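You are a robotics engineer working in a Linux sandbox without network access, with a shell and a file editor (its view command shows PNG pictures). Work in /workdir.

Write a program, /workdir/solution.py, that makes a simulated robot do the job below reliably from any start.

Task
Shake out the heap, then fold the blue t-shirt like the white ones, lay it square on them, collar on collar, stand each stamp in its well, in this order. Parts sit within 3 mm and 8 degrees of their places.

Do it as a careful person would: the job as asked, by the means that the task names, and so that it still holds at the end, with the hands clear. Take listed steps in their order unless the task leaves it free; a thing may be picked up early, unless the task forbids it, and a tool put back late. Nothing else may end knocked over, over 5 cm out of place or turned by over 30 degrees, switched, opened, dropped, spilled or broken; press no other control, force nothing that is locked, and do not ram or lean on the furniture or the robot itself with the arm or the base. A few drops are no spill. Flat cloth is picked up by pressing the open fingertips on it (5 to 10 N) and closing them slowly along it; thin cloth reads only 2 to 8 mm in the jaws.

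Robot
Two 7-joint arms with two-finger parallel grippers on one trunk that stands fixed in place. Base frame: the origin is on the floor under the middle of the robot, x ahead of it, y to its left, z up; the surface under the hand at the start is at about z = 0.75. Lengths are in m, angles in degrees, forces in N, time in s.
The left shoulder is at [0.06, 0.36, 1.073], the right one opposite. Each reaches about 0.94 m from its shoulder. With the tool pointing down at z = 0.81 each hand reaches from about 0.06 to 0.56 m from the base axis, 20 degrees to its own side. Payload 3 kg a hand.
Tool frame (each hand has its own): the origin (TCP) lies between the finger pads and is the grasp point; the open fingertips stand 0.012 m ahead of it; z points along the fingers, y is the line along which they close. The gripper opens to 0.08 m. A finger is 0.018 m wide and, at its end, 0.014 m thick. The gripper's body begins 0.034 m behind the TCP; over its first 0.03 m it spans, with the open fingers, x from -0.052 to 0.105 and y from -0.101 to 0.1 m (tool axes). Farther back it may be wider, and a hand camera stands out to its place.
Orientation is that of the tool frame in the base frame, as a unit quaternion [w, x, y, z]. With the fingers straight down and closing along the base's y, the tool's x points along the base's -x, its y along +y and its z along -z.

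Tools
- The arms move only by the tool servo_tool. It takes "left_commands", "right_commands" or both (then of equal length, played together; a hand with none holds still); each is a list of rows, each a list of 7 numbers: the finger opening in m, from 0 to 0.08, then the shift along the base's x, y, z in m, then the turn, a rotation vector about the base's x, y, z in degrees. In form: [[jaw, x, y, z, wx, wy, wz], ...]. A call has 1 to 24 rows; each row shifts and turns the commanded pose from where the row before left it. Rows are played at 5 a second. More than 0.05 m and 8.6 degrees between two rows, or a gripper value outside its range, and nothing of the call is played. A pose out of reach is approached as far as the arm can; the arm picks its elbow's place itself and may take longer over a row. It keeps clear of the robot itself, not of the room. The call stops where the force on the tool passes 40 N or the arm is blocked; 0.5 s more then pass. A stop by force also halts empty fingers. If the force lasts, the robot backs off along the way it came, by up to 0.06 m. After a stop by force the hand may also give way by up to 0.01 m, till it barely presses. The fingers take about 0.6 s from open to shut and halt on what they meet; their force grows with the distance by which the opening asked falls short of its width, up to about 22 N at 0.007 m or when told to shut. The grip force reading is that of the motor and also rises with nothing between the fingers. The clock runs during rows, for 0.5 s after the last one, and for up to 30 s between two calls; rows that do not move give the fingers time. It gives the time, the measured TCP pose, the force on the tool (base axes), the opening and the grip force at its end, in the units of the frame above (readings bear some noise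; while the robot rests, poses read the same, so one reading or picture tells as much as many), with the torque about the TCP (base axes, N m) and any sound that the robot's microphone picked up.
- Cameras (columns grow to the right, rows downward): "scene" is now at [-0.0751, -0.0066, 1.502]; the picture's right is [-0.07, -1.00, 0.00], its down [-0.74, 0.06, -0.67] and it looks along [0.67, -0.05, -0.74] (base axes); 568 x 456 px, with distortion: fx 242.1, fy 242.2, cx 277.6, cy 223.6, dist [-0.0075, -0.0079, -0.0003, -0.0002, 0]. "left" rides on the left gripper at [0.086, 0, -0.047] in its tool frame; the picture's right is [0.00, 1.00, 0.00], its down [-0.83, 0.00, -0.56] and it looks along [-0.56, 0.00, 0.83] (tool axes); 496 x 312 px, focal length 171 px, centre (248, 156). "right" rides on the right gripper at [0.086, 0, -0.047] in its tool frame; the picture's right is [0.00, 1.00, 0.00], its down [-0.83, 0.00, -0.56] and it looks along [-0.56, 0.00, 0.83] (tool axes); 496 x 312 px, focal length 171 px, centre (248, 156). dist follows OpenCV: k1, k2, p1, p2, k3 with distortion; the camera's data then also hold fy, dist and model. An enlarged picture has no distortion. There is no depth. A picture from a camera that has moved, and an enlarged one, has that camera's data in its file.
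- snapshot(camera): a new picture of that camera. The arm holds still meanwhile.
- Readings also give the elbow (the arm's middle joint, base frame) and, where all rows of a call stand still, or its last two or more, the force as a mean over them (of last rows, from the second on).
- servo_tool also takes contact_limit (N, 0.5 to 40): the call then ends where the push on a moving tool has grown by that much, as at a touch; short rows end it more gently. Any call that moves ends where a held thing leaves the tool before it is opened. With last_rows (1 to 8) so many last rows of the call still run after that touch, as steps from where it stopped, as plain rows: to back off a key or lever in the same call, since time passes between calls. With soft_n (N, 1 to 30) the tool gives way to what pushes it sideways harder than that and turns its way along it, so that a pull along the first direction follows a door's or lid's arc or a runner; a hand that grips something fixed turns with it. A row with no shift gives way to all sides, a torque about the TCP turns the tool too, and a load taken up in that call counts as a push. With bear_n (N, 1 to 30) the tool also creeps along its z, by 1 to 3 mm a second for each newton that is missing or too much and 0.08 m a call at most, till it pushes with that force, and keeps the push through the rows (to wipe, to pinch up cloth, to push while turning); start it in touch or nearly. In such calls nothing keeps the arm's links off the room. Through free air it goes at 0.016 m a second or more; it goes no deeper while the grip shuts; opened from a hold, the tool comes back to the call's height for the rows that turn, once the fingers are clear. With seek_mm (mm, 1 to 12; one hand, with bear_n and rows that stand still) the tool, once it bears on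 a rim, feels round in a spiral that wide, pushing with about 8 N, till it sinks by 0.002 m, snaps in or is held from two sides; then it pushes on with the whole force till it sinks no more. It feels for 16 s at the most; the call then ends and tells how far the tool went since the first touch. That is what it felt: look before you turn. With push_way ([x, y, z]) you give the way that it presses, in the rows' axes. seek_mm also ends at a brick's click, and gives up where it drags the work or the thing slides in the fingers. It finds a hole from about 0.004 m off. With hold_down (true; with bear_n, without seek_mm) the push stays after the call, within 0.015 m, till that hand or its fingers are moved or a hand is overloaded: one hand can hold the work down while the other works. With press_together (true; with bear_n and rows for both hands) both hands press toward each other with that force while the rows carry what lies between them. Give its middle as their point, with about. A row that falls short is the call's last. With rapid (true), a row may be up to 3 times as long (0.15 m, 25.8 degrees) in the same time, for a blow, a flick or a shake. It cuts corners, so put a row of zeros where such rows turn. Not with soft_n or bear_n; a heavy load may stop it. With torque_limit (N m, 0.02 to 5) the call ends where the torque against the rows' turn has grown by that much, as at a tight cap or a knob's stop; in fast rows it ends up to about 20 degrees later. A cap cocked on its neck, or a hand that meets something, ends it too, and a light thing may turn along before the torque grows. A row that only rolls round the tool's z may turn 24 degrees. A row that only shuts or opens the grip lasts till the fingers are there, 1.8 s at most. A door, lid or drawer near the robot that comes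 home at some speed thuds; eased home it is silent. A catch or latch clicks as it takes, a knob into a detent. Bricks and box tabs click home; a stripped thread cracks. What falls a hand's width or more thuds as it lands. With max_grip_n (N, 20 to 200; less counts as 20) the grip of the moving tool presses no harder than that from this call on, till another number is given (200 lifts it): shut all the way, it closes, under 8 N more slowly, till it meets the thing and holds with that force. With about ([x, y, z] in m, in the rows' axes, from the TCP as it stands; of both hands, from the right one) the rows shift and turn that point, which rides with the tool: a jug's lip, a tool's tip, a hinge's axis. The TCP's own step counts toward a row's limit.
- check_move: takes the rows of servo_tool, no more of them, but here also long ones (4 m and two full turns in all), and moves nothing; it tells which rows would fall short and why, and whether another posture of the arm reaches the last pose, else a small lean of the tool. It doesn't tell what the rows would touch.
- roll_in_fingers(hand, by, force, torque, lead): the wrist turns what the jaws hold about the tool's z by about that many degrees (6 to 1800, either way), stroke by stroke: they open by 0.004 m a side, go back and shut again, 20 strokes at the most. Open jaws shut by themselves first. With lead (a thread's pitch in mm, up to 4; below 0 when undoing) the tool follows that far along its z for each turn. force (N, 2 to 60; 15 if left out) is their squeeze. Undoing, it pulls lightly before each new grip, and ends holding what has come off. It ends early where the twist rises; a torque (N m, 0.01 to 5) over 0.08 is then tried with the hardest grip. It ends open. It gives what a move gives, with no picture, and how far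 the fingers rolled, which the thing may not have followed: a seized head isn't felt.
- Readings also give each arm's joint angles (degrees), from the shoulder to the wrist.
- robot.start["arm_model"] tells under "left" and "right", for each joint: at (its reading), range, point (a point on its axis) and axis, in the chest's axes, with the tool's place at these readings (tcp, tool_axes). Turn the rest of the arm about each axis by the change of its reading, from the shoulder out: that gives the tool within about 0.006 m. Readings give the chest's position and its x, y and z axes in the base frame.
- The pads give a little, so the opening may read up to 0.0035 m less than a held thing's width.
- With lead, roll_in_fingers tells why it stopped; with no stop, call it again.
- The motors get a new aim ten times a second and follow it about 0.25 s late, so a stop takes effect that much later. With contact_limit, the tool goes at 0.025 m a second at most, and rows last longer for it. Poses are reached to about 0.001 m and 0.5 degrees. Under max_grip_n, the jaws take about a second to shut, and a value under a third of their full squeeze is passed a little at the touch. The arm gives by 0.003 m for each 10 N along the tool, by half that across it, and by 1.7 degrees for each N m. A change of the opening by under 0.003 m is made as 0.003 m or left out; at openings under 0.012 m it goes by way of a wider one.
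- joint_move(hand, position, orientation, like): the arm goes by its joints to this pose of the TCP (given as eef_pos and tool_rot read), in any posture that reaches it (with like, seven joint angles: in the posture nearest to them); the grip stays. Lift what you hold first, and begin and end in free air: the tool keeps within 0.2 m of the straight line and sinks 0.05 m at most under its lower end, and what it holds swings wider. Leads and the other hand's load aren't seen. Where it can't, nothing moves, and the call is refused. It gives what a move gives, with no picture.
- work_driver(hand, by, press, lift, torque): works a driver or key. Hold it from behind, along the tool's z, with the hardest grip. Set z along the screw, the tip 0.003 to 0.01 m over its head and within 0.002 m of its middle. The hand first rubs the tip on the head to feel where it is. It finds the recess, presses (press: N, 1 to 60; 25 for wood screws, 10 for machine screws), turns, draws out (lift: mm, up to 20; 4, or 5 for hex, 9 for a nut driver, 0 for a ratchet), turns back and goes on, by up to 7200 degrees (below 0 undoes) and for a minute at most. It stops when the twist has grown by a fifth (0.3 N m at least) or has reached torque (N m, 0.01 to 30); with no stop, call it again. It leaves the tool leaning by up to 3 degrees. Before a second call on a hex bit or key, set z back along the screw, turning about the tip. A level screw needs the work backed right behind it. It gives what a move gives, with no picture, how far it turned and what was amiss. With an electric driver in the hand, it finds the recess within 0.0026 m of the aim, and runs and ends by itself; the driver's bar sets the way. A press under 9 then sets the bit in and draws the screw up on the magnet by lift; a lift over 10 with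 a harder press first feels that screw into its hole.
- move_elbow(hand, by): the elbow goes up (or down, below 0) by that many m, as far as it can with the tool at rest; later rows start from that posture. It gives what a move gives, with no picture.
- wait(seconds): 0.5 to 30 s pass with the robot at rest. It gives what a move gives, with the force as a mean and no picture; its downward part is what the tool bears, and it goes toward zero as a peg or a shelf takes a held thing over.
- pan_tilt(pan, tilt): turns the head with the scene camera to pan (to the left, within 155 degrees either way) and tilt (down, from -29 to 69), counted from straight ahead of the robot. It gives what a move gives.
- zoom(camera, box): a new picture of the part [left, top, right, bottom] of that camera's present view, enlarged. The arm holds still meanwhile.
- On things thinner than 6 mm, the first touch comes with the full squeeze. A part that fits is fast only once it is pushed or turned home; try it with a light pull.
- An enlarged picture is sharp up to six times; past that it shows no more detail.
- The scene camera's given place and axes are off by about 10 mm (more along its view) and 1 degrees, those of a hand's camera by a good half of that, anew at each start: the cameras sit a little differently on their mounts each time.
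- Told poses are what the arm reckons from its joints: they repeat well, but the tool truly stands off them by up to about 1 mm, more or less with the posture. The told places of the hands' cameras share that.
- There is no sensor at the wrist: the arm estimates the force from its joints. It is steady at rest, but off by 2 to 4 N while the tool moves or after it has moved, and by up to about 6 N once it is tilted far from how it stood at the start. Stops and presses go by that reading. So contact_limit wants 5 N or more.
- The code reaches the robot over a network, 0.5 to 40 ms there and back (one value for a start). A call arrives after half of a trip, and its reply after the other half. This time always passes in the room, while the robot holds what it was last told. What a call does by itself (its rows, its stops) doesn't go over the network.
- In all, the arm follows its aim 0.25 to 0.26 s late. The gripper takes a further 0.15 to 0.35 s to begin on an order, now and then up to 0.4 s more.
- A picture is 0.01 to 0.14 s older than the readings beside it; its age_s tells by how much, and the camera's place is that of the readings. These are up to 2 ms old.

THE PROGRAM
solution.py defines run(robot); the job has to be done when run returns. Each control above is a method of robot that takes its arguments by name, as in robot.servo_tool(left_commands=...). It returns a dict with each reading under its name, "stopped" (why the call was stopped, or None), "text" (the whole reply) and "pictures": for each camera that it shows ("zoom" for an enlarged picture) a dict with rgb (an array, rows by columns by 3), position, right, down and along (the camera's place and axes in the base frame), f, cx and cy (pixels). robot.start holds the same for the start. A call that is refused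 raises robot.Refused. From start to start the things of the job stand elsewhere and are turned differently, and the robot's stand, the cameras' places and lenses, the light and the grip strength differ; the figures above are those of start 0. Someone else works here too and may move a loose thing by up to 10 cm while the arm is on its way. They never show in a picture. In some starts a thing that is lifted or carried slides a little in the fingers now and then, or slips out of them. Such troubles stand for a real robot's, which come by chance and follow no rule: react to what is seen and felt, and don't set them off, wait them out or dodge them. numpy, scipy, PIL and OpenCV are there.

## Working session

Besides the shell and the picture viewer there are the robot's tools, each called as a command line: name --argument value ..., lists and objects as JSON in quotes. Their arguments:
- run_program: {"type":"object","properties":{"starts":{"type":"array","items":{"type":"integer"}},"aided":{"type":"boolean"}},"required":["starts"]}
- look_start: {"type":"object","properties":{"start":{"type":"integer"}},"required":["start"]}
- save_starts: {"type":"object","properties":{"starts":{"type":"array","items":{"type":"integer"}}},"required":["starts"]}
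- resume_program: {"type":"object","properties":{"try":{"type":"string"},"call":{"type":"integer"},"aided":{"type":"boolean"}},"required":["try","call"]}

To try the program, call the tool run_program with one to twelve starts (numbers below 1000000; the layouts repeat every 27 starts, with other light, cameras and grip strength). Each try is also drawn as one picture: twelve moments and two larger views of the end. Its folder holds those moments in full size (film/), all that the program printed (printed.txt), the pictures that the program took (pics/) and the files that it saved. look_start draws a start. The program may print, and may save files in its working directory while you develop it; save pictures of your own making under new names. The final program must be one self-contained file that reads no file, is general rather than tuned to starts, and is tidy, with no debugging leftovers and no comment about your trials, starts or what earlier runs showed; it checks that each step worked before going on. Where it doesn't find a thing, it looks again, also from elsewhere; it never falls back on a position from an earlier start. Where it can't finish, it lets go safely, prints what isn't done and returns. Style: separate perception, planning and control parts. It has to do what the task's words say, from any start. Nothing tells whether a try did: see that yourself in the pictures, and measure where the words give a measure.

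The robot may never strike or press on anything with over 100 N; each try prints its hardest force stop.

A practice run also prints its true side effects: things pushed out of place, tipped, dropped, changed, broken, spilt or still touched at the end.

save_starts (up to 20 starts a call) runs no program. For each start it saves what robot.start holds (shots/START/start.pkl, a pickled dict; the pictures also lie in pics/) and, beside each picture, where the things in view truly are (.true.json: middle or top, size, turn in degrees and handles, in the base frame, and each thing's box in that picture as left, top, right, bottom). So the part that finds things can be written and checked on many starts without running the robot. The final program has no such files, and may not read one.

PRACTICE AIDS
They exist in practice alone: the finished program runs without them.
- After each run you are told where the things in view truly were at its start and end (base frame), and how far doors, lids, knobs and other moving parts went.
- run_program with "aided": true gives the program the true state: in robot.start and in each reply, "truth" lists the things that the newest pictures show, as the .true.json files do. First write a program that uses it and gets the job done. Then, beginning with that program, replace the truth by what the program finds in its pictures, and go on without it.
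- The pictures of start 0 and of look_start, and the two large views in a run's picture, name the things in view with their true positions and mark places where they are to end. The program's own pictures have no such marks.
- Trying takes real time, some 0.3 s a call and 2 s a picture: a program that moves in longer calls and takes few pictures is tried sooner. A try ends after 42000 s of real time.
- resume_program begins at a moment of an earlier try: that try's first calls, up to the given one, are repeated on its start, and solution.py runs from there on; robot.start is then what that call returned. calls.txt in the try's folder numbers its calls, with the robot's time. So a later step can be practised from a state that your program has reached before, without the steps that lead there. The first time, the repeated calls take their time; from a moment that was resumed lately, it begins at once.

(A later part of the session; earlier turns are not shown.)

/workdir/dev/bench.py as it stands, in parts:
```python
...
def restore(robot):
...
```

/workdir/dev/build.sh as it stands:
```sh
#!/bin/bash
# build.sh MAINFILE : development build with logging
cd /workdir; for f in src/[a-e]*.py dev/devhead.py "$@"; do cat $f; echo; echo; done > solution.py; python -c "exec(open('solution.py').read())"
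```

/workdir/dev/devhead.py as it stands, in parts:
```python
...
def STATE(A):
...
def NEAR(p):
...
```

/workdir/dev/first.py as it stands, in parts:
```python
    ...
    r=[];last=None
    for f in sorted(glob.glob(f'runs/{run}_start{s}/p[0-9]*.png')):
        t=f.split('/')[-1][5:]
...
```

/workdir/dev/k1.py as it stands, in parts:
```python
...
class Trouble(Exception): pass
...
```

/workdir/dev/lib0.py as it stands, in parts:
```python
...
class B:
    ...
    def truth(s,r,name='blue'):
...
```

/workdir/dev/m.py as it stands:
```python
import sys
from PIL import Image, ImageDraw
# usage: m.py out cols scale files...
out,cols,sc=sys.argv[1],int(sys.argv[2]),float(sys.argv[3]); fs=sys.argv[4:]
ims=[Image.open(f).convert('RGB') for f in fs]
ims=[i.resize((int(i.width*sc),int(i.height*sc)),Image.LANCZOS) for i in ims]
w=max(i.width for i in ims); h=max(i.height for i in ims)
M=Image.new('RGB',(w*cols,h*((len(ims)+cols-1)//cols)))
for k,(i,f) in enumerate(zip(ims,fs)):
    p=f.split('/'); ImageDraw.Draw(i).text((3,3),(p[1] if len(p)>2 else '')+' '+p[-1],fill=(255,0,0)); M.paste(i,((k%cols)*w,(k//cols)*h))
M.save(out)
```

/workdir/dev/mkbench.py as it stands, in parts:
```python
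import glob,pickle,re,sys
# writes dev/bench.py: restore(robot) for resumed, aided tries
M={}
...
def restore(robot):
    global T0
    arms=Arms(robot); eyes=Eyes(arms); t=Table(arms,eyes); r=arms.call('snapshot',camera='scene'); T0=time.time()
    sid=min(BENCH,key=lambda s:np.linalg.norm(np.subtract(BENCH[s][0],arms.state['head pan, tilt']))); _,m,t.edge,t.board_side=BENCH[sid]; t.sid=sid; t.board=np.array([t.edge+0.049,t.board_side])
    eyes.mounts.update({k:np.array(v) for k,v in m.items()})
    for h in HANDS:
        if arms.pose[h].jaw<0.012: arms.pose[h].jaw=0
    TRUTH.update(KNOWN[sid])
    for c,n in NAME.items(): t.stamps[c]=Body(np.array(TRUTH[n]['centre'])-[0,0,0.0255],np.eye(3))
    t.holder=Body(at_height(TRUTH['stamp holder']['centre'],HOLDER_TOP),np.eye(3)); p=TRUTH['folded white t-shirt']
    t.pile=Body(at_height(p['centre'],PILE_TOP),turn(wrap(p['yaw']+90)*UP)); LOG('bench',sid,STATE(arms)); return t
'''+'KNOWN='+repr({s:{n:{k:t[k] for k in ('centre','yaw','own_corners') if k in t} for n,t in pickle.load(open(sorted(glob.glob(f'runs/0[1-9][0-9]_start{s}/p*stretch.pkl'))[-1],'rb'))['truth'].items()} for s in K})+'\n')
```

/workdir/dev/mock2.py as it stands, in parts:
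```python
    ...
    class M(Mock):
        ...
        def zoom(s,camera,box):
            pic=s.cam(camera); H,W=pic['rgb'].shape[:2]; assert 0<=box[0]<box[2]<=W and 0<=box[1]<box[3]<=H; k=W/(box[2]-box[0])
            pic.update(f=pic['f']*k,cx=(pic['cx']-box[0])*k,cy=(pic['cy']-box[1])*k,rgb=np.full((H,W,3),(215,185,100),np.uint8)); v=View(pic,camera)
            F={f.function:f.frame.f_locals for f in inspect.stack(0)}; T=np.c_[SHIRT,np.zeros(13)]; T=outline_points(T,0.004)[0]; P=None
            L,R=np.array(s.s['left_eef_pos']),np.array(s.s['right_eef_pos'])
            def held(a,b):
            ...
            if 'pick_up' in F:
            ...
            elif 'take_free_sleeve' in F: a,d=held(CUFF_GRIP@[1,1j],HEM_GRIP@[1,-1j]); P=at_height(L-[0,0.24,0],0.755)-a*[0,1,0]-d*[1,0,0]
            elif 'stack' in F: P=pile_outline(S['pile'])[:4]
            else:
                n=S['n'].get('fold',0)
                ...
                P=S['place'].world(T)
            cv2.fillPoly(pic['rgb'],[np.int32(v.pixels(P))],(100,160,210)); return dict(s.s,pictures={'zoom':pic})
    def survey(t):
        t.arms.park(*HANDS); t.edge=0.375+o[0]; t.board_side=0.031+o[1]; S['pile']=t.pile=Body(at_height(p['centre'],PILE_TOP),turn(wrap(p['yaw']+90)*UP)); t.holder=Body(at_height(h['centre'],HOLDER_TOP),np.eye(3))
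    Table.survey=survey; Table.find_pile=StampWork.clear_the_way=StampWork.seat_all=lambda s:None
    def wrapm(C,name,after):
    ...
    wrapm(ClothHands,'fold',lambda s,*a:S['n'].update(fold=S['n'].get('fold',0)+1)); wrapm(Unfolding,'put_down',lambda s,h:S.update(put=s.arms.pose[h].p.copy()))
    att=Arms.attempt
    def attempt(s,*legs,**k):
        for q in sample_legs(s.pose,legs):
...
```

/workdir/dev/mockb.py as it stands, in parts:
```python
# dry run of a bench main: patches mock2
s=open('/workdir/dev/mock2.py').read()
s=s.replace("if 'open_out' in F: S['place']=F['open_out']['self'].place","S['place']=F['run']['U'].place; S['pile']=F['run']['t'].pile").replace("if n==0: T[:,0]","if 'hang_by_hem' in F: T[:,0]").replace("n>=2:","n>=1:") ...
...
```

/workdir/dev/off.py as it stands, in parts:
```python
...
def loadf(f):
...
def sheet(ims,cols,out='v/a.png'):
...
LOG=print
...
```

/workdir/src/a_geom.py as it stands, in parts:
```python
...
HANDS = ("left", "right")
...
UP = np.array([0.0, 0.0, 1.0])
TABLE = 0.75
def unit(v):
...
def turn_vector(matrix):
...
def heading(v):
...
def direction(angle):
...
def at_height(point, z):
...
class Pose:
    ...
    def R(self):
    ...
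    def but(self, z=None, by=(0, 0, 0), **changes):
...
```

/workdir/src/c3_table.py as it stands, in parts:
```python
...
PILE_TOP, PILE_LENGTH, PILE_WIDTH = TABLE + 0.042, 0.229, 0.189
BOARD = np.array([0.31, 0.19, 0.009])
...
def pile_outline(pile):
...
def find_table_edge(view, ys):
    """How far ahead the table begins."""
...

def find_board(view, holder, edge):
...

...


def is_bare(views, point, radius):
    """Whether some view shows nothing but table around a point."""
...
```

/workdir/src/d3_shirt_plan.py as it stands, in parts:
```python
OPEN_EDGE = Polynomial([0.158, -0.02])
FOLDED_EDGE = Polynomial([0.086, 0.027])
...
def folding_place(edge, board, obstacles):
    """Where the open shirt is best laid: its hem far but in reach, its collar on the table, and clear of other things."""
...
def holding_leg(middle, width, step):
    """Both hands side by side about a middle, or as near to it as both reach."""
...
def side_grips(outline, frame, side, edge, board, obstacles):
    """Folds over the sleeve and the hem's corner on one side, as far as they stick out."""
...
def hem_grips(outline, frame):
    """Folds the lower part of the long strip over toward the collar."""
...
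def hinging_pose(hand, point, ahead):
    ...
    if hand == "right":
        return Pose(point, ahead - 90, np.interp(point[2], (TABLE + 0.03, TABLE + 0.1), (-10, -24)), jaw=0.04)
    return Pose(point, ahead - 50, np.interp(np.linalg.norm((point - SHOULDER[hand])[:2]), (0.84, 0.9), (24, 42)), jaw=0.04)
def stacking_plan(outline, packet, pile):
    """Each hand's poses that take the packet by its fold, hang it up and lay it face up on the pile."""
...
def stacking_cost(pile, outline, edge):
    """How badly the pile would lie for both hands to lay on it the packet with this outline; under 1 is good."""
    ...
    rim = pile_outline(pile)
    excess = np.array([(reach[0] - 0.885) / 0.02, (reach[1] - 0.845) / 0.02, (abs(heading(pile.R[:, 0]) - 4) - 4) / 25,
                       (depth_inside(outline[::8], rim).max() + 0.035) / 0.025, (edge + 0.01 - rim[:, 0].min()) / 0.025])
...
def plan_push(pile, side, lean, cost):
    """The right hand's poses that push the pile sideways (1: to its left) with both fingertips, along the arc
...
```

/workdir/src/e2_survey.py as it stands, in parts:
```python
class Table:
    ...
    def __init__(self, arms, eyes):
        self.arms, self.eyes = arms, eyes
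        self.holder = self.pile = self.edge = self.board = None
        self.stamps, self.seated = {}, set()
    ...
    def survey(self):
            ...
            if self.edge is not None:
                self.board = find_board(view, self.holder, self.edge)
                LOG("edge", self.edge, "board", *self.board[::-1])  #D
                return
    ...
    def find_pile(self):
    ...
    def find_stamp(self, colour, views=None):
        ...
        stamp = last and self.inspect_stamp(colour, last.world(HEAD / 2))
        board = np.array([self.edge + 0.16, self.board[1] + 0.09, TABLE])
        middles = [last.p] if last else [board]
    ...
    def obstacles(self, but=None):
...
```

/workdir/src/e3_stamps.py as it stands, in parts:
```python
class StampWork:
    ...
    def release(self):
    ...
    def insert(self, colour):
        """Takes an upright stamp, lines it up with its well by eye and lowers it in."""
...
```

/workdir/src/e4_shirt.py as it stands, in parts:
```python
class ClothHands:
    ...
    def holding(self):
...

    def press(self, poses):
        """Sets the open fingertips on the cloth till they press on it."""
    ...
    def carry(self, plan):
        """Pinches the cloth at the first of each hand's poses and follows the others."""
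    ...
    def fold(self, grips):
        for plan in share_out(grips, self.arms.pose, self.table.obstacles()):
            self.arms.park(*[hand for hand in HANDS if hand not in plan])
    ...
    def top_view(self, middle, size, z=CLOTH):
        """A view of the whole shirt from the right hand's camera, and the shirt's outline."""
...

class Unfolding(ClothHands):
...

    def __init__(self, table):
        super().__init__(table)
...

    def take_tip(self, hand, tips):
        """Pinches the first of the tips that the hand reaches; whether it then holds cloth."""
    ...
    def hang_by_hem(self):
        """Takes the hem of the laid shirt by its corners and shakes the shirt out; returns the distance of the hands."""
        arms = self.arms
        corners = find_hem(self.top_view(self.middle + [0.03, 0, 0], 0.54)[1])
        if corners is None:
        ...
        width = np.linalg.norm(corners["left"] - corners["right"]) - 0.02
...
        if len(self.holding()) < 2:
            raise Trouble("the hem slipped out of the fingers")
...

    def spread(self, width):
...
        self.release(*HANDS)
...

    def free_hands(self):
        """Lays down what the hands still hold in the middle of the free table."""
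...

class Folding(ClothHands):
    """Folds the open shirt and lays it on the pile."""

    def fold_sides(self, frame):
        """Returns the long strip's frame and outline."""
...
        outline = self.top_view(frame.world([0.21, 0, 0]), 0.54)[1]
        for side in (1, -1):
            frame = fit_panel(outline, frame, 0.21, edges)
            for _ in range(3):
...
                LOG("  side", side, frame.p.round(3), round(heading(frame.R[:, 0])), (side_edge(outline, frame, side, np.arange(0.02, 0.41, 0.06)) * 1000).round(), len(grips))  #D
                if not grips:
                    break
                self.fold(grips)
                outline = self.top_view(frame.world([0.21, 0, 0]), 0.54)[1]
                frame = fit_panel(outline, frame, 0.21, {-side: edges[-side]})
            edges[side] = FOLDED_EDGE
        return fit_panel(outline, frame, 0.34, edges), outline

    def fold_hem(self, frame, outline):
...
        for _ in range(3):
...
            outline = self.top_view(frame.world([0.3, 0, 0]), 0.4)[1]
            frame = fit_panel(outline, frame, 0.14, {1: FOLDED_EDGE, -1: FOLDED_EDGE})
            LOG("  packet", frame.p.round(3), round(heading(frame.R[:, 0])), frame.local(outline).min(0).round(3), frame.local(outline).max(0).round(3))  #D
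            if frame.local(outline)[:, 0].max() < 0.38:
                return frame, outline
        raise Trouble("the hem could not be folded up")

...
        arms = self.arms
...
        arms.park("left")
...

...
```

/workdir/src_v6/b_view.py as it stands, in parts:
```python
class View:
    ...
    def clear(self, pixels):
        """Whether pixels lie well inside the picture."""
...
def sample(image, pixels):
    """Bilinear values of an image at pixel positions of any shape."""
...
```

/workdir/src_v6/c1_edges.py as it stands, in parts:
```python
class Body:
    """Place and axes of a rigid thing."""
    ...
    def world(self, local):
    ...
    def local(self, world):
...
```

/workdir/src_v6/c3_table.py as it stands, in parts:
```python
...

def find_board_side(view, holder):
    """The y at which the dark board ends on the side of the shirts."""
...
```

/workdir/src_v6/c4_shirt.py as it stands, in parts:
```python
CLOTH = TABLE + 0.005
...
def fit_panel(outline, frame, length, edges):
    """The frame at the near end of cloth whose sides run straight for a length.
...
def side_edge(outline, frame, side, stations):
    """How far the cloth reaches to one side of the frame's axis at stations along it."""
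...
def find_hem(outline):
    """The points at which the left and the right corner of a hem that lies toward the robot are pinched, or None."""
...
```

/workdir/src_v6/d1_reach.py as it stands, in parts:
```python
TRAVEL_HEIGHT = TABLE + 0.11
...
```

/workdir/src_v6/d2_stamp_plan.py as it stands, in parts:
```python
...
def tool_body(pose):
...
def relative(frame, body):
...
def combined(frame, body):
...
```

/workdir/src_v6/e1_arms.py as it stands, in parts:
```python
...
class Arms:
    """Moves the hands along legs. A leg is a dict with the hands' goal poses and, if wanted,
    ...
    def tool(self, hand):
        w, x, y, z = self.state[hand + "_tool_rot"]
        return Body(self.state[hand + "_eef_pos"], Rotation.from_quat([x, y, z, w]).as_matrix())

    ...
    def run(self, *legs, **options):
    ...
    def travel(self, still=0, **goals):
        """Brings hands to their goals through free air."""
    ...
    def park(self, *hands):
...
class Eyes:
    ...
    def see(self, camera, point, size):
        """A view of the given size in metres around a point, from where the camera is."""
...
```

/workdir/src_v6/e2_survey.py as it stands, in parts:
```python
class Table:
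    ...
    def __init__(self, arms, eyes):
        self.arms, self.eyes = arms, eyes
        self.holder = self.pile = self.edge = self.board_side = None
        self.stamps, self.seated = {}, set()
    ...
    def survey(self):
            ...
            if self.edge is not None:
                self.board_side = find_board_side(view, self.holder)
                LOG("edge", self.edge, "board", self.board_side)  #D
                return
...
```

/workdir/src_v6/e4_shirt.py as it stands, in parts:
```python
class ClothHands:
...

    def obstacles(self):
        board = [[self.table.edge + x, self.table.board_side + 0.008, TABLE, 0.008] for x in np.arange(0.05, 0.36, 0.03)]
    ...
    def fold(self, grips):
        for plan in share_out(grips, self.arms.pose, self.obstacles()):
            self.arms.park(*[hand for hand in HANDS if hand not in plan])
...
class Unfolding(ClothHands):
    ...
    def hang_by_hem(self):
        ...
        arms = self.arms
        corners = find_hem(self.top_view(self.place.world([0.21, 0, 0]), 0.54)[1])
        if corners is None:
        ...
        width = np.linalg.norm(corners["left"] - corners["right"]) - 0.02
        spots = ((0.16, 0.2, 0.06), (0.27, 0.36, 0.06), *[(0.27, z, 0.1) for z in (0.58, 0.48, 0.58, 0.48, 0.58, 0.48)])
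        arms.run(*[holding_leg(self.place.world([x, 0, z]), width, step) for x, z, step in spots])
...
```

```bash
cd /workdir && cat > /tmp/e.py <<'E'
import sys; sys.path.insert(0,'dev'); from ed import *
f='src/d3_shirt_plan.py'
rep(f,'(abs(heading(pile.R[:, 0]) - 10) - 10) / 25','(abs(heading(pile.R[:, 0]) - 4) - 4) / 25')
rep(f,'(PILE_TOP, TABLE + 0.2), (-10, -24)','(TABLE + 0.03, TABLE + 0.1), (-10, -24)')
f='src/e4_shirt.py'
sub(f,'    def obstacles(self):','    def press','')
s=open(f).read().replace('self.obstacles()','self.table.obstacles()'); open(f,'w').write(s)
sub(f,'class Unfolding','    def take_tip','''class Unfolding(ClothHands):
    """Shakes the heap out and lays the shirt open, face down, with its collar toward the robot."""

    def __init__(self, table):
        super().__init__(table)
        between = (table.board[1] + pile_outline(table.pile)[:, 1].max()) / 2
        self.middle = np.array([max(table.edge + 0.2, 0.56), max(between, table.board[1] - 0.25), CLOTH])

''')
rep(f,"find_hem(self.top_view(self.place.world([0.21, 0, 0]), 0.54)[1])","find_hem(self.top_view(self.middle + [0.03, 0, 0], 0.54)[1])")
sub(f,"        spots = ((0.16, 0.2, 0.06)","        if len(self.holding()) < 2",'''        hem = (corners["left"] + corners["right"]) / 2
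        spots = ((0.07, 0.2, 0.06), (0.15, 0.36, 0.06), *[(0.1, z, 0.1) for z in (0.58, 0.48, 0.58, 0.48, 0.58, 0.48)])
        arms.run(*[holding_leg(hem + [x, 0, z], width, step) for x, z, step in spots])
''')
sub(f,"    def spread(self","    def free_hands",'''    def spread(self, width):
        """Lays the shirt that hangs by its hem down from the collar on; returns the frame at the middle of the hem."""
        place = folding_place(self.table.edge, self.table.board, self.table.obstacles())
        LOG("place", place.p.round(3), "edge", self.table.edge)  #D
        spots = ((0.44, 0.46, 0.05), (0.43, 0.41, 0.03), (0.35, 0.34, 0.05), (0.14, 0.13, 0.05), (0.017, 0.025, 0.04))
        self.arms.run(*[holding_leg(place.world([x, 0, z]), width, step) for x, z, step in spots])
        self.release(*HANDS)
        return place

''')
sub(f,'class Folding',None,'''class Folding(ClothHands):
    """Folds the open shirt and lays it on the pile."""

    def fold_sides(self, frame):
        """Returns the long strip's frame and outline."""
        table, edges = self.table, {1: OPEN_EDGE, -1: OPEN_EDGE}
        outline = self.top_view(frame.world([0.21, 0, 0]), 0.54)[1]
        for side in (1, -1):
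            frame = fit_panel(outline, frame, 0.21, edges)
            for _ in range(3):
                grips = side_grips(outline, frame, side, table.edge, table.board, table.obstacles())
                LOG("  side", side, frame.p.round(3), round(heading(frame.R[:, 0])), (side_edge(outline, frame, side, np.arange(0.02, 0.41, 0.06)) * 1000).round(), len(grips))  #D
                if not grips:
                    break
                self.fold(grips)
                outline = self.top_view(frame.world([0.21, 0, 0]), 0.54)[1]
                frame = fit_panel(outline, frame, 0.21, {-side: edges[-side]})
            edges[side] = FOLDED_EDGE
        return fit_panel(outline, frame, 0.34, edges), outline

    def fold_hem(self, frame, outline):
        """Returns the frame at the middle of the packet's fold, and the packet's outline."""
        for _ in range(3):
            self.fold(hem_grips(outline, frame))
            outline = self.top_view(frame.world([0.3, 0, 0]), 0.4)[1]
            frame = fit_panel(outline, frame, 0.14, {1: FOLDED_EDGE, -1: FOLDED_EDGE})
            LOG("  packet", frame.p.round(3), round(heading(frame.R[:, 0])), frame.local(outline).min(0).round(3), frame.local(outline).max(0).round(3))  #D
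            if frame.local(outline)[:, 0].max() < 0.38:
                return frame, outline
        raise Trouble("the hem could not be folded up")

    def push_pile(self, side, lean, cost):
        arms = self.arms
        poses = plan_push(self.table.pile, side, lean, cost)
        arms.park("left")
        arms.travel(right=poses[0].but(z=TRAVEL_HEIGHT + 0.03))
        arms.run({"right": poses[0], "step": 0.03}, *[{"right": pose, "step": 0.021} for pose in poses[:2]], *[{"right": pose} for pose in poses[2:]])
        LOG("  pushed", STATE(arms))  #D
        back = poses[-1].but(by=at_height(-0.02 * direction(poses[-1].az), 0))
        arms.run({"right": back}, {"right": back}, {"right": back.but(z=TRAVEL_HEIGHT + 0.03)})

    def stack(self, packet, outline):
        table = self.table
        table.find_pile()
        home = table.pile
        for _ in range(4):
            LOG("  pile", table.pile.p.round(3), round(heading(table.pile.R[:, 0])), stacking_cost(table.pile, outline, table.edge).round(1), TRUTH.get("folded white t-shirt"))  #D
            if stacking_cost(table.pile, outline, table.edge) < 1:
                break
            self.push_pile(1, 14, lambda pile: stacking_cost(pile, outline, table.edge))
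            table.find_pile()
        self.carry(stacking_plan(outline, packet, table.pile))
        self.release(*HANDS, jaw=0.04)
        outline = self.top_view(table.pile.p, 0.36, PILE_TOP + 0.01)[1]
        LOG("  stacked", table.pile.local(outline).min(0).round(3), table.pile.local(outline).max(0).round(3), TRUTH.get("blue t-shirt"))  #D
        self.push_pile(-1, 45, lambda pile: np.hypot(np.linalg.norm(pile.p - home.p) / 0.02, turn_vector(pile.R @ home.R.T)[2] / 10))
        outline = self.top_view(home.p, 0.36, PILE_TOP + 0.01)[1]
        LOG("  home", home.local(outline).min(0).round(3), home.local(outline).max(0).round(3), TRUTH.get("blue t-shirt"))  #D
''')
for f in ('src/e2_survey.py','src/e3_stamps.py'):
    s=open(f).read().replace('self.board_side = find_board_side(','self.board = find_board(').replace('self.board_side = None','self.board = None').replace('"board", self.board_side','"board", *self.board[::-1]').replace('.board_side','.board[1]'); open(f,'w').write(s)
sub('src/c3_table.py','def find_board_side','def is_bare','''def find_board(view, holder):
    """The corner of the dark board that is nearest to the robot on the side of the shirts."""
    def darkening(xs, ys, axis):
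        pixels = view.pixels(np.stack(np.broadcast_arrays(xs[:, None], ys[None], TABLE + 0.005), axis=-1))
        profile = np.median(sample(np.maximum(yellowness, 25), pixels), axis=1 - axis)
        return (xs, ys)[axis][2 + np.argmax(profile[:-4] / profile[4:] * view.clear(pixels).all(axis=1 - axis)[2:-2])]

    yellowness = view.rgb[..., :2].mean(axis=-1, dtype=np.float32) - view.rgb[..., 2]
    side = darkening(np.arange(edge + 0.08, edge + 0.26, 0.004), holder.p[1] + np.arange(-0.35, 0.1, 0.002), 1)
    return np.array([darkening(np.arange(edge + 0.006, holder.p[0], 0.002), side + np.arange(0.02, 0.15, 0.004), 0), side])


''')
rep('src/c3_table.py','def find_board(view, holder)','def find_board(view, holder, edge)')
rep('src/e2_survey.py','find_board(view, self.holder)','find_board(view, self.holder, self.edge)')
for f in ('dev/mkbench.py','dev/bench.py'): rep(f,'t.sid=sid\n','t.sid=sid; t.board=np.array([t.edge+0.049,t.board_side])\n')
E
python /tmp/e.py; python dev/k1.py 0 1 5 6 9 14 16 17 21 26 | sed 's/.*push//'
cat > /tmp/t.py <<'E'
exec(open('dev/off.py').read())
for f in sorted(glob.glob('runs/013_*/p*_survey.png')):
    v=loadf(f); h=Body(v.truth['stamp holder']['centre'],np.eye(3)); e=find_table_edge(v,h.p[1]+np.linspace(-0.25,0.1,30))
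    if e: print(f[9:18],round(e,3),((find_board(v,h,e)-v.truth['stamp board']['centre'][:2]+BOARD[:2]/2)*1000).round(),end='; ')
E
python /tmp/t.py
```

```text
 [-0.05  0.11] 7 7 c0.0 spare 0.018 gap 0.057 roll [37, 24, 24] wr 19 50 back 0.000 7
 [-0.08  0.21] 27 1 c0.0 spare 0.017 gap 0.057 roll [37, 24, 24] wr 25 54 back 0.005 27
 [0.01 0.14] -24 8 c0.0 spare 0.019 gap 0.057 roll [35, 24, 24] wr 9 21 back 0.006 -24
 [-0.04  0.17] 23 2 c0.0 spare 0.018 gap 0.057 roll [37, 24, 24] wr 14 42 back 0.004 23
 [-0.04  0.12] 22 22 c0.6 spare 0.010 gap 0.050 roll [39, 31, 24] wr 21 66 back 0.000 22
 [-0.1   0.17] 29 18 c0.5 spare 0.015 gap 0.057 roll [38, 27, 24] wr 16 55 back 0.002 29
 [-0.05  0.16] 28 9 c0.0 spare 0.018 gap 0.057 roll [36, 24, 24] wr 5 42 back 0.003 28
 [-0.03  0.1 ] 21 10 c0.1 spare 0.018 gap 0.057 roll [35, 24, 24] wr 23 59 back 0.002 21
 [-0.04  0.13] 19 11 c0.1 spare 0.013 gap 0.050 roll [37, 29, 24] wr 24 70 back 0.001 19
 [0.01 0.14] -25 7 c0.0 spare 0.020 gap 0.057 roll [34, 24, 24] wr 14 26 back 0.006 -25
0.5163764953613281
start0/p0 0.37 [201.  -3.]; start10/p 0.424 [205.  -1.]; start14/p 0.468 [199.  -1.]; start15/p 0.322 [205.  -1.]; start16/p 0.466 [-1. -3.]; start2/p0 0.42 [201.  -1.]; start20/p 0.472 [203.   1.]; start21/p 0.27 [203.   1.]; start24/p 0.372 [203.  -3.]; start25/p 0.272 [205.  -1.]; start5/p0 0.422 [203.  -3.]; start9/p0 0.42 [201.  -1.]; 
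```

```bash
cd /workdir && sed -i 's/np.arange(edge + 0.006, holder.p\[0\], 0.002)/np.arange(edge + 0.006, max(edge + 0.06, holder.p[0] - 0.09), 0.002)/' src/c3_table.py && python /tmp/t.py && cat > /tmp/e.py <<'E'
import sys; sys.path.insert(0,'dev'); from ed import *
f='dev/mock2.py'
sub(f,"            elif 'stack' in F:","            cv2.fillPoly(pic",'''            elif 'stack' in F or 'return_pile' in F: P=pile_outline(S['pile'])[:4]
            elif 'hang_by_hem' in F: T[:,0]=np.minimum(T[:,0],0.31); P=T+F['hang_by_hem']['self'].middle-[0.1,0,0]
            else:
                n=S['n'].get('fold',0)
                if n>=1: T[:,1]=np.minimum(T[:,1],0.09)
                if n>=2: T[:,1]=np.maximum(T[:,1],-0.09)
                if n>=3: T[:,0]=np.maximum(T[:,0],0.21)
                P=S['place'].world(T)
''')
rep(f,"t.board_side=0.031+o[1]","t.board=np.array([0.421,0.031])+o")
rep(f,"Table.find_pile=StampWork","Table.find_pile=lambda t:setattr(t,'pile',S.setdefault('pile',t.pile)); StampWork")
rep(f,"    att=Arms.attempt\n","""    def fp(*a,f=folding_place): S['place']=f(*a); return S['place']
    def pp(pile,side,*a,f=plan_push):
        P=f(pile,side,*a); S['pile']=combined(tool_body(P[-1]),relative(Body(P[0].p+0.025*side*pile.R[:,1],P[0].R),pile)); return P
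    G['folding_place']=fp; G['plan_push']=pp
    att=Arms.attempt
""")
E
python /tmp/e.py; cat > dev/b3.py <<'E'
def run(robot):
    try:
        t=restore(robot); U=Unfolding(t); F=Folding(t)
        so=share_out; N=[0]
        def seq(grips,*a):
            N[0]+=1
            return [p for g in grips for p in so([g],*a)] if N[0]==2 else so(grips,*a)
        globals()['share_out']=seq
        place=U.spread(U.hang_by_hem())
        F.stack(*F.fold_hem(*F.fold_sides(place))); LOG('STACKED'); t.arms.park('right'); t.eyes.see('scene',t.pile.p-[0,0.1,0],0.35)
    except Exception: LOG(traceback.format_exc()[-700:])
E
dev/build.sh dev/bench.py dev/b3.py && python dev/mock2.py 9 && grep -v press /tmp/mock/log.txt | cut -c1-200
```

```text
start0/p0 0.37 [-3. -3.]; start10/p 0.424 [ 3. -1.]; start14/p 0.468 [-5. -1.]; start15/p 0.322 [59. -1.]; start16/p 0.466 [-1. -3.]; start2/p0 0.42 [-3. -1.]; start20/p 0.472 [-1.  1.]; start21/p 0.27 [-1.  1.]; start24/p 0.372 [-3. -3.]; start25/p 0.272 [-1. -1.]; start5/p0 0.422 [-3. -3.]; start9/p0 0.42 [-3. -1.]; 9 110.8 64 1 
0/0 bench 9 l [0.679, 0.105, 1.084] w=0.08 F=[0.0, 0.0, 0.0] q=[19, 21, 4, 88, -2, 71, 23] | r [0.522, -0.311, 1.065] w=0.08 F=[0.0, 0.0, 0.0] q=[2, -14, 4, 135, 1, 59, 5]
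2/0    elbow left 0.061 l [0.45, 0.48, 1.08] w=0.08 F=[0.0, 0.0, 0.0] q=[19, 21, 4, 88, -2, 71, 23] | r [0.522, -0.311, 1.065] w=0.08 F=[0.0, 0.0, 0.0] q=[2, -14, 4, 135, 1, 59, 5]
5/0   hem [('corner 2 at 147', 0, 0), ('corner 1 at 131', 0, 0)]
13/0     carried {'l': 0.004, 'r': 0.004}
16/1 place [ 0.8   -0.18   0.755] edge 0.42
24/1    elbow left 0.049 l [0.45, 0.48, 1.08] w=0.08 F=[0.0, 0.0, 0.0] q=[19, 21, 4, 88, -2, 71, 23] | r [0.783, -0.317, 0.86] w=0.035 F=[0.0, 0.0, 0.0] q=[2, -14, 4, 135, 1, 59, 5]
26/1   side 1 [ 0.801 -0.172  0.755] -180 [161. 159. 156. 155. 205. 231. 176.] 2
26/2     plan 5.5 {'l': (-45, [34, 28, 28, 28, 28, 28, 28]), 'r': (-135, [0, -15, -15, -15, -15, -15, -15])}
36/2     carried {'l': 0.004, 'r': 0.004}
39/2    elbow left 0.049 l [0.45, 0.48, 1.08] w=0.08 F=[0.0, 0.0, 0.0] q=[19, 21, 4, 88, -2, 71, 23] | r [0.779, -0.241, 0.86] w=0.035 F=[0.0, 0.0, 0.0] q=[2, -14, 4, 135, 1, 59, 5]
42/2   side 1 [ 0.801 -0.169  0.755] -179 [95. 94. 93. 93. 93. 92. 91.] 0
42/2   side -1 [ 0.801 -0.173  0.755] 180 [162. 159. 157. 155. 203. 230. 177.] 2
42/2     plan 0.0 {'r': (0, [0, 0, 0, 0, 0, 0, 0])}
42/3     plan 0.1 {'r': (0, [8, 8, 8, 0, 0, 0, 0])}
49/3     carried {'r': 0.004}
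57/3     carried {'r': 0.004}
60/3   side -1 [ 0.801 -0.178  0.755] 178 [95. 94. 92. 91. 89. 88. 86.] 0
60/4     plan 2.2 {'l': (-45, [34, 28, 28, 28, 28, 28, 28, 28]), 'r': (-90, [0, 0, 0, 0, 0, 0, 0, 0])}
70/4     carried {'l': 0.004, 'r': 0.004}
73/4    elbow left 0.049 l [0.45, 0.48, 1.08] w=0.08 F=[0.0, 0.0, 0.0] q=[19, 21, 4, 88, -2, 71, 23] | r [0.465, -0.248, 0.86] w=0.035 F=[0.0, 0.0, 0.0] q=[2, -14, 4, 135, 1, 59, 5]
75/4   packet [ 0.591 -0.175  0.755] -180 [-0.    -0.092  0.   ] [0.217 0.091 0.   ]
75/4   pile [ 0.613 -0.533  0.792] 22 8.5 {'name': 'folded white t-shirt', 'centre': [0.613, -0.533, 0.781], 'size': [0.189, 0.229, 0.021], 'yaw': -68.0, 'tilt': 0, 'foot_top_z': [0.771, 0.792], 'box'
82/5   pushed l [0.45, 0.48, 1.08] w=0.08 F=[0.0, 0.0, 0.0] q=[19, 21, 4, 88, -2, 71, 23] | r [0.604, -0.51, 0.77] w=0.08 F=[0.0, 0.0, 0.0] q=[2, -14, 4, 135, 1, 59, 5]
84/5   pile [ 0.564 -0.412  0.792] 22 0.6 {'name': 'folded white t-shirt', 'centre': [0.613, -0.533, 0.781], 'size': [0.189, 0.229, 0.021], 'yaw': -68.0, 'tilt': 0, 'foot_top_z': [0.771, 0.792], 'box'
97/5     carried {'l': 0.004, 'r': 0.004}
100/5    elbow left 0.049 l [0.45, 0.48, 1.08] w=0.08 F=[0.0, 0.0, 0.0] q=[19, 21, 4, 88, -2, 71, 23] | r [0.5, -0.519, 0.86] w=0.04 F=[0.0, 0.0, 0.0] q=[2, -14, 4, 135, 1, 59, 5]
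102/5   stacked [-0.112 -0.088  0.01 ] [0.112 0.097 0.01 ] {'name': 'blue t-shirt', 'centre': [0.645, -0.288, 0.782], 'corners': [[0.749, -0.29, 0.761], [0.595, -0.174, 0.762], [0.536, -0.268, 0.755],
107/5   pushed l [0.45, 0.48, 1.08] w=0.08 F=[0.0, 0.0, 0.0] q=[19, 21, 4, 88, -2, 71, 23] | r [0.572, -0.432, 0.77] w=0.08 F=[0.0, 0.0, 0.0] q=[2, -14, 4, 135, 1, 59, 5]
110/5   home [-0.112 -0.088  0.01 ] [0.112 0.097 0.01 ] {'name': 'blue t-shirt', 'centre': [0.645, -0.288, 0.782], 'corners': [[0.749, -0.29, 0.761], [0.595, -0.174, 0.762], [0.536, -0.268, 0.755], [0
110/5 STACKED
```

resume_program --try "013_start9" --call 186 --aided true

```text
start 9: the program ran to its end; ended at 394 s after 119 calls; force stops 0; side effects: none; picture: runs/018_start9/film.png
truly, at the start (base frame, m): blue t-shirt middle [0.645, -0.288, 0.782], its own corners (two of the hem, then the upper outer ends) [[0.73, -0.273, 0.752], [0.654, -0.293, 0.751], [0.597, -0.19, 0.751], [0.702, -0.362, 0.751]], the middle of its top edge [0.556, -0.261, 0.752], 20% lying open; stamp holder middle [0.696, 0.076, 0.768], turned -90.0 degrees; round stamp middle [0.551, -0.078, 0.765], turned 3.0 degrees; square stamp middle [0.47, -0.13, 0.775], turned 107.0 degrees; triangular stamp middle [0.55, 0.075, 0.784], turned -80.0 degrees; hexagonal stamp middle [0.5, 0.015, 0.784], turned 89.0 degrees; oval stamp middle [0.572, 0.144, 0.784], turned 83.0 degrees; stamp board middle [0.626, 0.076, 0.754], turned -90.0 degrees; folded white t-shirt middle [0.613, -0.533, 0.781], turned -68.0 degrees; folded white t-shirt middle [0.615, -0.54, 0.76], turned -71.0 degrees
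truly, at the end (base frame, m): blue t-shirt middle [0.626, -0.468, 0.792], its own corners (two of the hem, then the upper outer ends) [[0.7, -0.588, 0.793], [0.505, -0.635, 0.77], [0.615, -0.448, 0.818], [0.667, -0.352, 0.751]], the middle of its top edge [0.651, -0.433, 0.776], 39% lying open; stamp holder middle [0.696, 0.077, 0.768], turned -90.0 degrees; round stamp middle [0.551, 0.225, 0.776], turned -14.0 degrees; square stamp middle [0.69, 0.226, 0.776], turned 120.0 degrees; triangular stamp middle [0.55, 0.076, 0.784], turned -81.0 degrees; hexagonal stamp middle [0.623, 0.226, 0.776], turned 89.0 degrees; oval stamp middle [0.572, 0.145, 0.784], turned 83.0 degrees; folded white t-shirt middle [0.607, -0.542, 0.781], turned -81.0 degrees; folded white t-shirt middle [0.606, -0.534, 0.76], turned -80.0 degrees
```

```bash
cd /workdir; python dev/lg.py 018 9; python dev/m.py v/a.png 4 0.75 runs/018_start9/p0*.png
```

```text
== 9
203 bench 9 l [.45 .48 1.08] w=.08 | r [.73 -.472 .858] w=.0352 | 205 hem [(corner 1 at 23 0 0) (corner 0 at 29 0 0)] | 214 carried {l: .0035 r: .0019} | 217 place [.8 -.18] edge .42 | 229 side 1 [.81 -.179] 178 [147. 14. 143. 145. 172. 175. 64.] 2 | 229 plan 3.8 {l: (-62 [28 28 28 28 28 28 28]) r: (-212 [8 8 8 8 8 8 8])} | 246 carried {l: .0042 r: .0038} | 255 side 1 [.814 -.201] 174 [87. 79. 86. 88. 9. 91. 74.] 0 | 255 side -1 [.815 -.194] 176 [154. 151. 154. 152. 178. 171. 74.] 2 | 255 plan .1 {l: (11 [0 0 0 0 0 0 0])} | 255 plan .1 {r: (-4 [8 8 8 8 0 0 0])} | 269 carried {l: .0038} | 280 carried {r: .0038} | 284 side -1 [.817 -.189] 176 [103. 121. 124. 115. 11. 101. 71.] 1 | 284 plan .0 {r: (-4 [0 0 0 0 0 0 0])} | 292 carried {r: .0051} | 295 side -1 [.817 -.189] 176 [102. 12. 12. 114. 97. 91. 71.] 1 | 295 plan .0 {r: (-4 [0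 0 0 0 0 0 0])} | 303 carried {r: .0032} | 306 plan 3.8 {l: (-32 [40 40 28 28 28 28 28 28]) r: (-77 [0 0 0 0 0 0 0 0])} | 317 carried {l: .0 r: .0026} | 324 packet [.707 -.174] -178 [-.002 -.111 . ] [.293 .103 . ] | 326 pile [.613 -.539 .792] 17 9.0 {name: folded white t-shirt centre: [.609 -.54 .781] size: [.189 .229 .021]  | 334 pushed l [.451 .48 1.08] w=.08 | r [.602 -.517 .77] w=.0794 | 337 pile [.548 -.432 .792] 17 1.2 {name: folded white t-shirt centre: [.566 -.419 .781] size: [.189 .229 .021] | 342 pushed l [.451 .48 1.08] w=.08 | r [.577 -.524 .77] w=.0794 | 345 pile [.566 -.417 .792] 17 1.1 {name: folded white t-shirt centre: [.566 -.419 .781] size: [.189 .229 .021] | 349 pushed l [.451 .48 1.08] w=.08 | r [.595 -.509 .77] w=.0794 | 352 pile [.564 -.408 .792] 17 1.1 {name: folded white t-shirt centre: [.564 -.41 .781] size: [.189 .229 .021]  | 356 pushed l [.451 .48 1.08] w=.08 | r [.568 -.505 .771] w=.0794 | 375 carried {l: .0032 r: .0035} | 383 stacked [-.128 -.077 .01 ] [.153 .176 .01 ] {name: blue t-shirt centre: [.573 -.327 .794] corners: [[.687  | 389 pushed l [.451 .48 1.08] w=.08 | r [.579 -.433 .77] w=.08 | 393 home [-.136 -.077 .01 ] [.157 .171 .01 ] {name: blue t-shirt centre: [.626 -.468 .792] corners: [[.731 -.5 | 393 STACKED
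```

View /workdir/v/a.png

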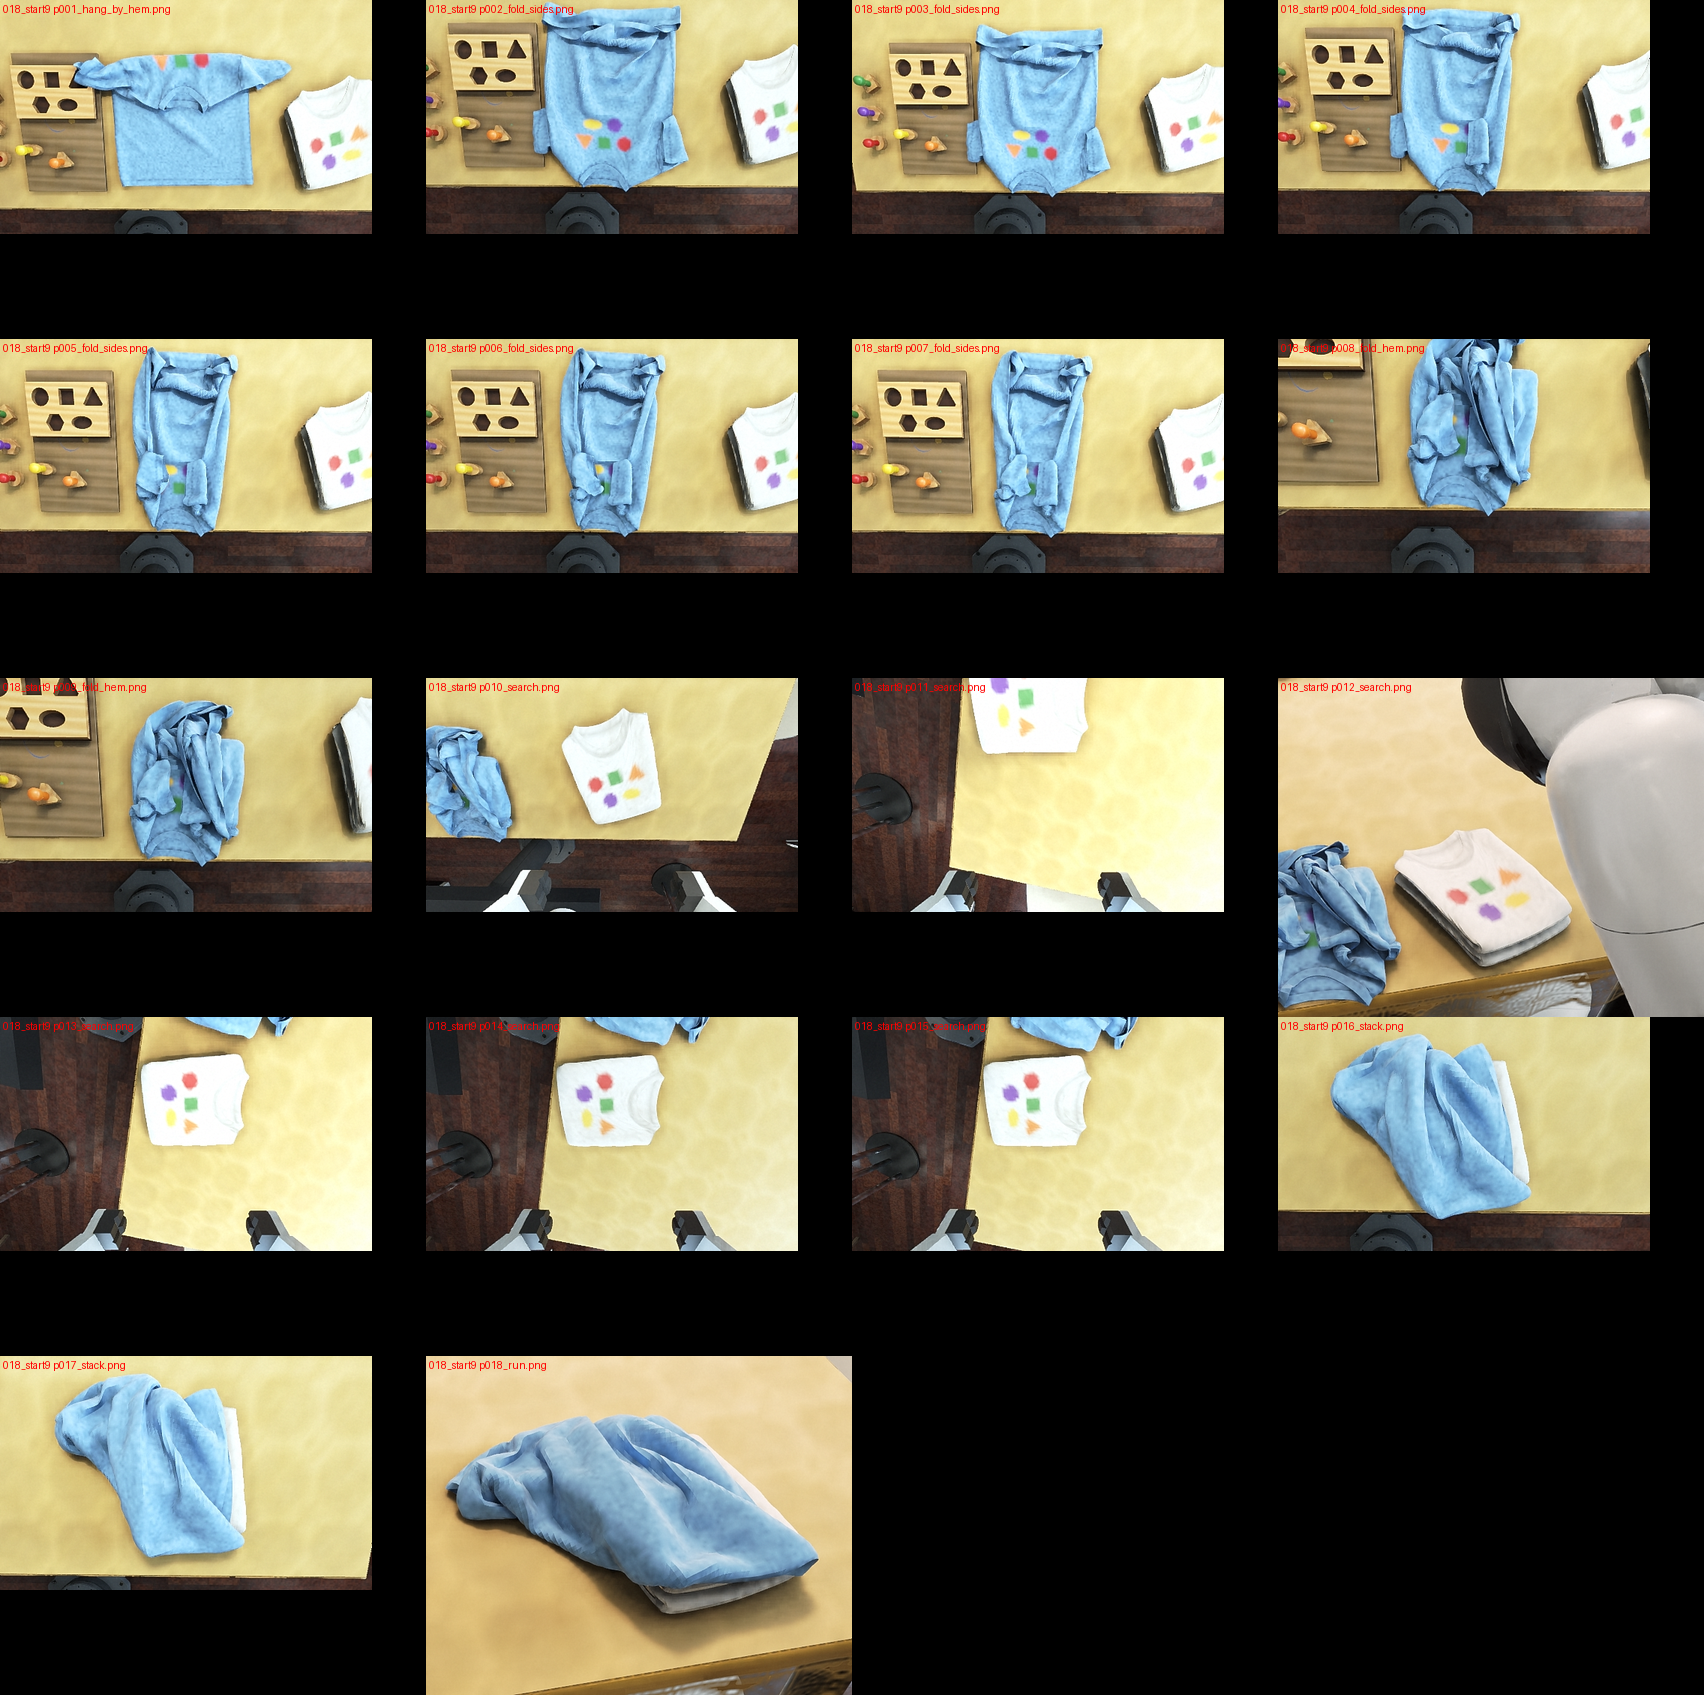

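```bash
cd /workdir
grep -a "press" runs/018_start9/log.txt | sed -n '8,12p' | cut -c1-150; cat > /tmp/t.py <<'E'
exec(open('dev/off.py').read())
ims=[]; S=[]
for d in sorted(glob.glob('runs/013_*')):
    last=None
    for f in sorted(glob.glob(d+'/p[0-9]*.png')):
        t=f.split('/')[-1][5:]
        if t!=last and 'stretch' in t:
            v=loadf(f); l,r=(np.array(v.state[h+'_eef_pos']) for h in HANDS)
            sw,dn=np.arange(-0.3,0.3,0.004)[:,None],np.arange(-0.02,0.46,0.004)[:,None,None]
            im=sample(v.rgb,v.pixels((l+r)/2+sw*unit(r-l)-dn*UP))[...,::-1].copy(); c=np.array(v.truth['blue t-shirt']['own_corners'])
            lab=' '.join('%d:%d'%(np.linalg.norm(c-p,axis=1).argmin(),np.linalg.norm(c-p,axis=1).min()*100) for p in (l,r))
            cv2.putText(im,f"{len(S)} s{d[14:]} {lab} {np.linalg.norm(l-r):.2f}",(1,116),0,0.36,(0,0,200),1,cv2.LINE_AA); ims.append(im); S.append(f)
        last=t
sheet(ims,9); pickle.dump(S,open('dev/stretch013.pkl','wb')); print(len(S))
E
python /tmp/t.py
```

```text
289/1155     press {'r': ([0.5237, -0.0811, 0.7684], 13.4)}
300/1343     press {'r': ([0.6037, -0.0859, 0.7672], 8.3)}
312/1562     press {'l': ([0.8052, -0.1005, 0.7715], 6.5), 'r': ([0.7986, -0.2672, 0.7674], 2.4)}
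313/1585     press {'r': ([0.7983, -0.2672, 0.7669], 4.5)}
365/1968     press {'l': ([0.69, -0.1206, 0.7768], -0.8), 'r': ([0.6949, -0.2247, 0.7765], 0.0)}
41
```

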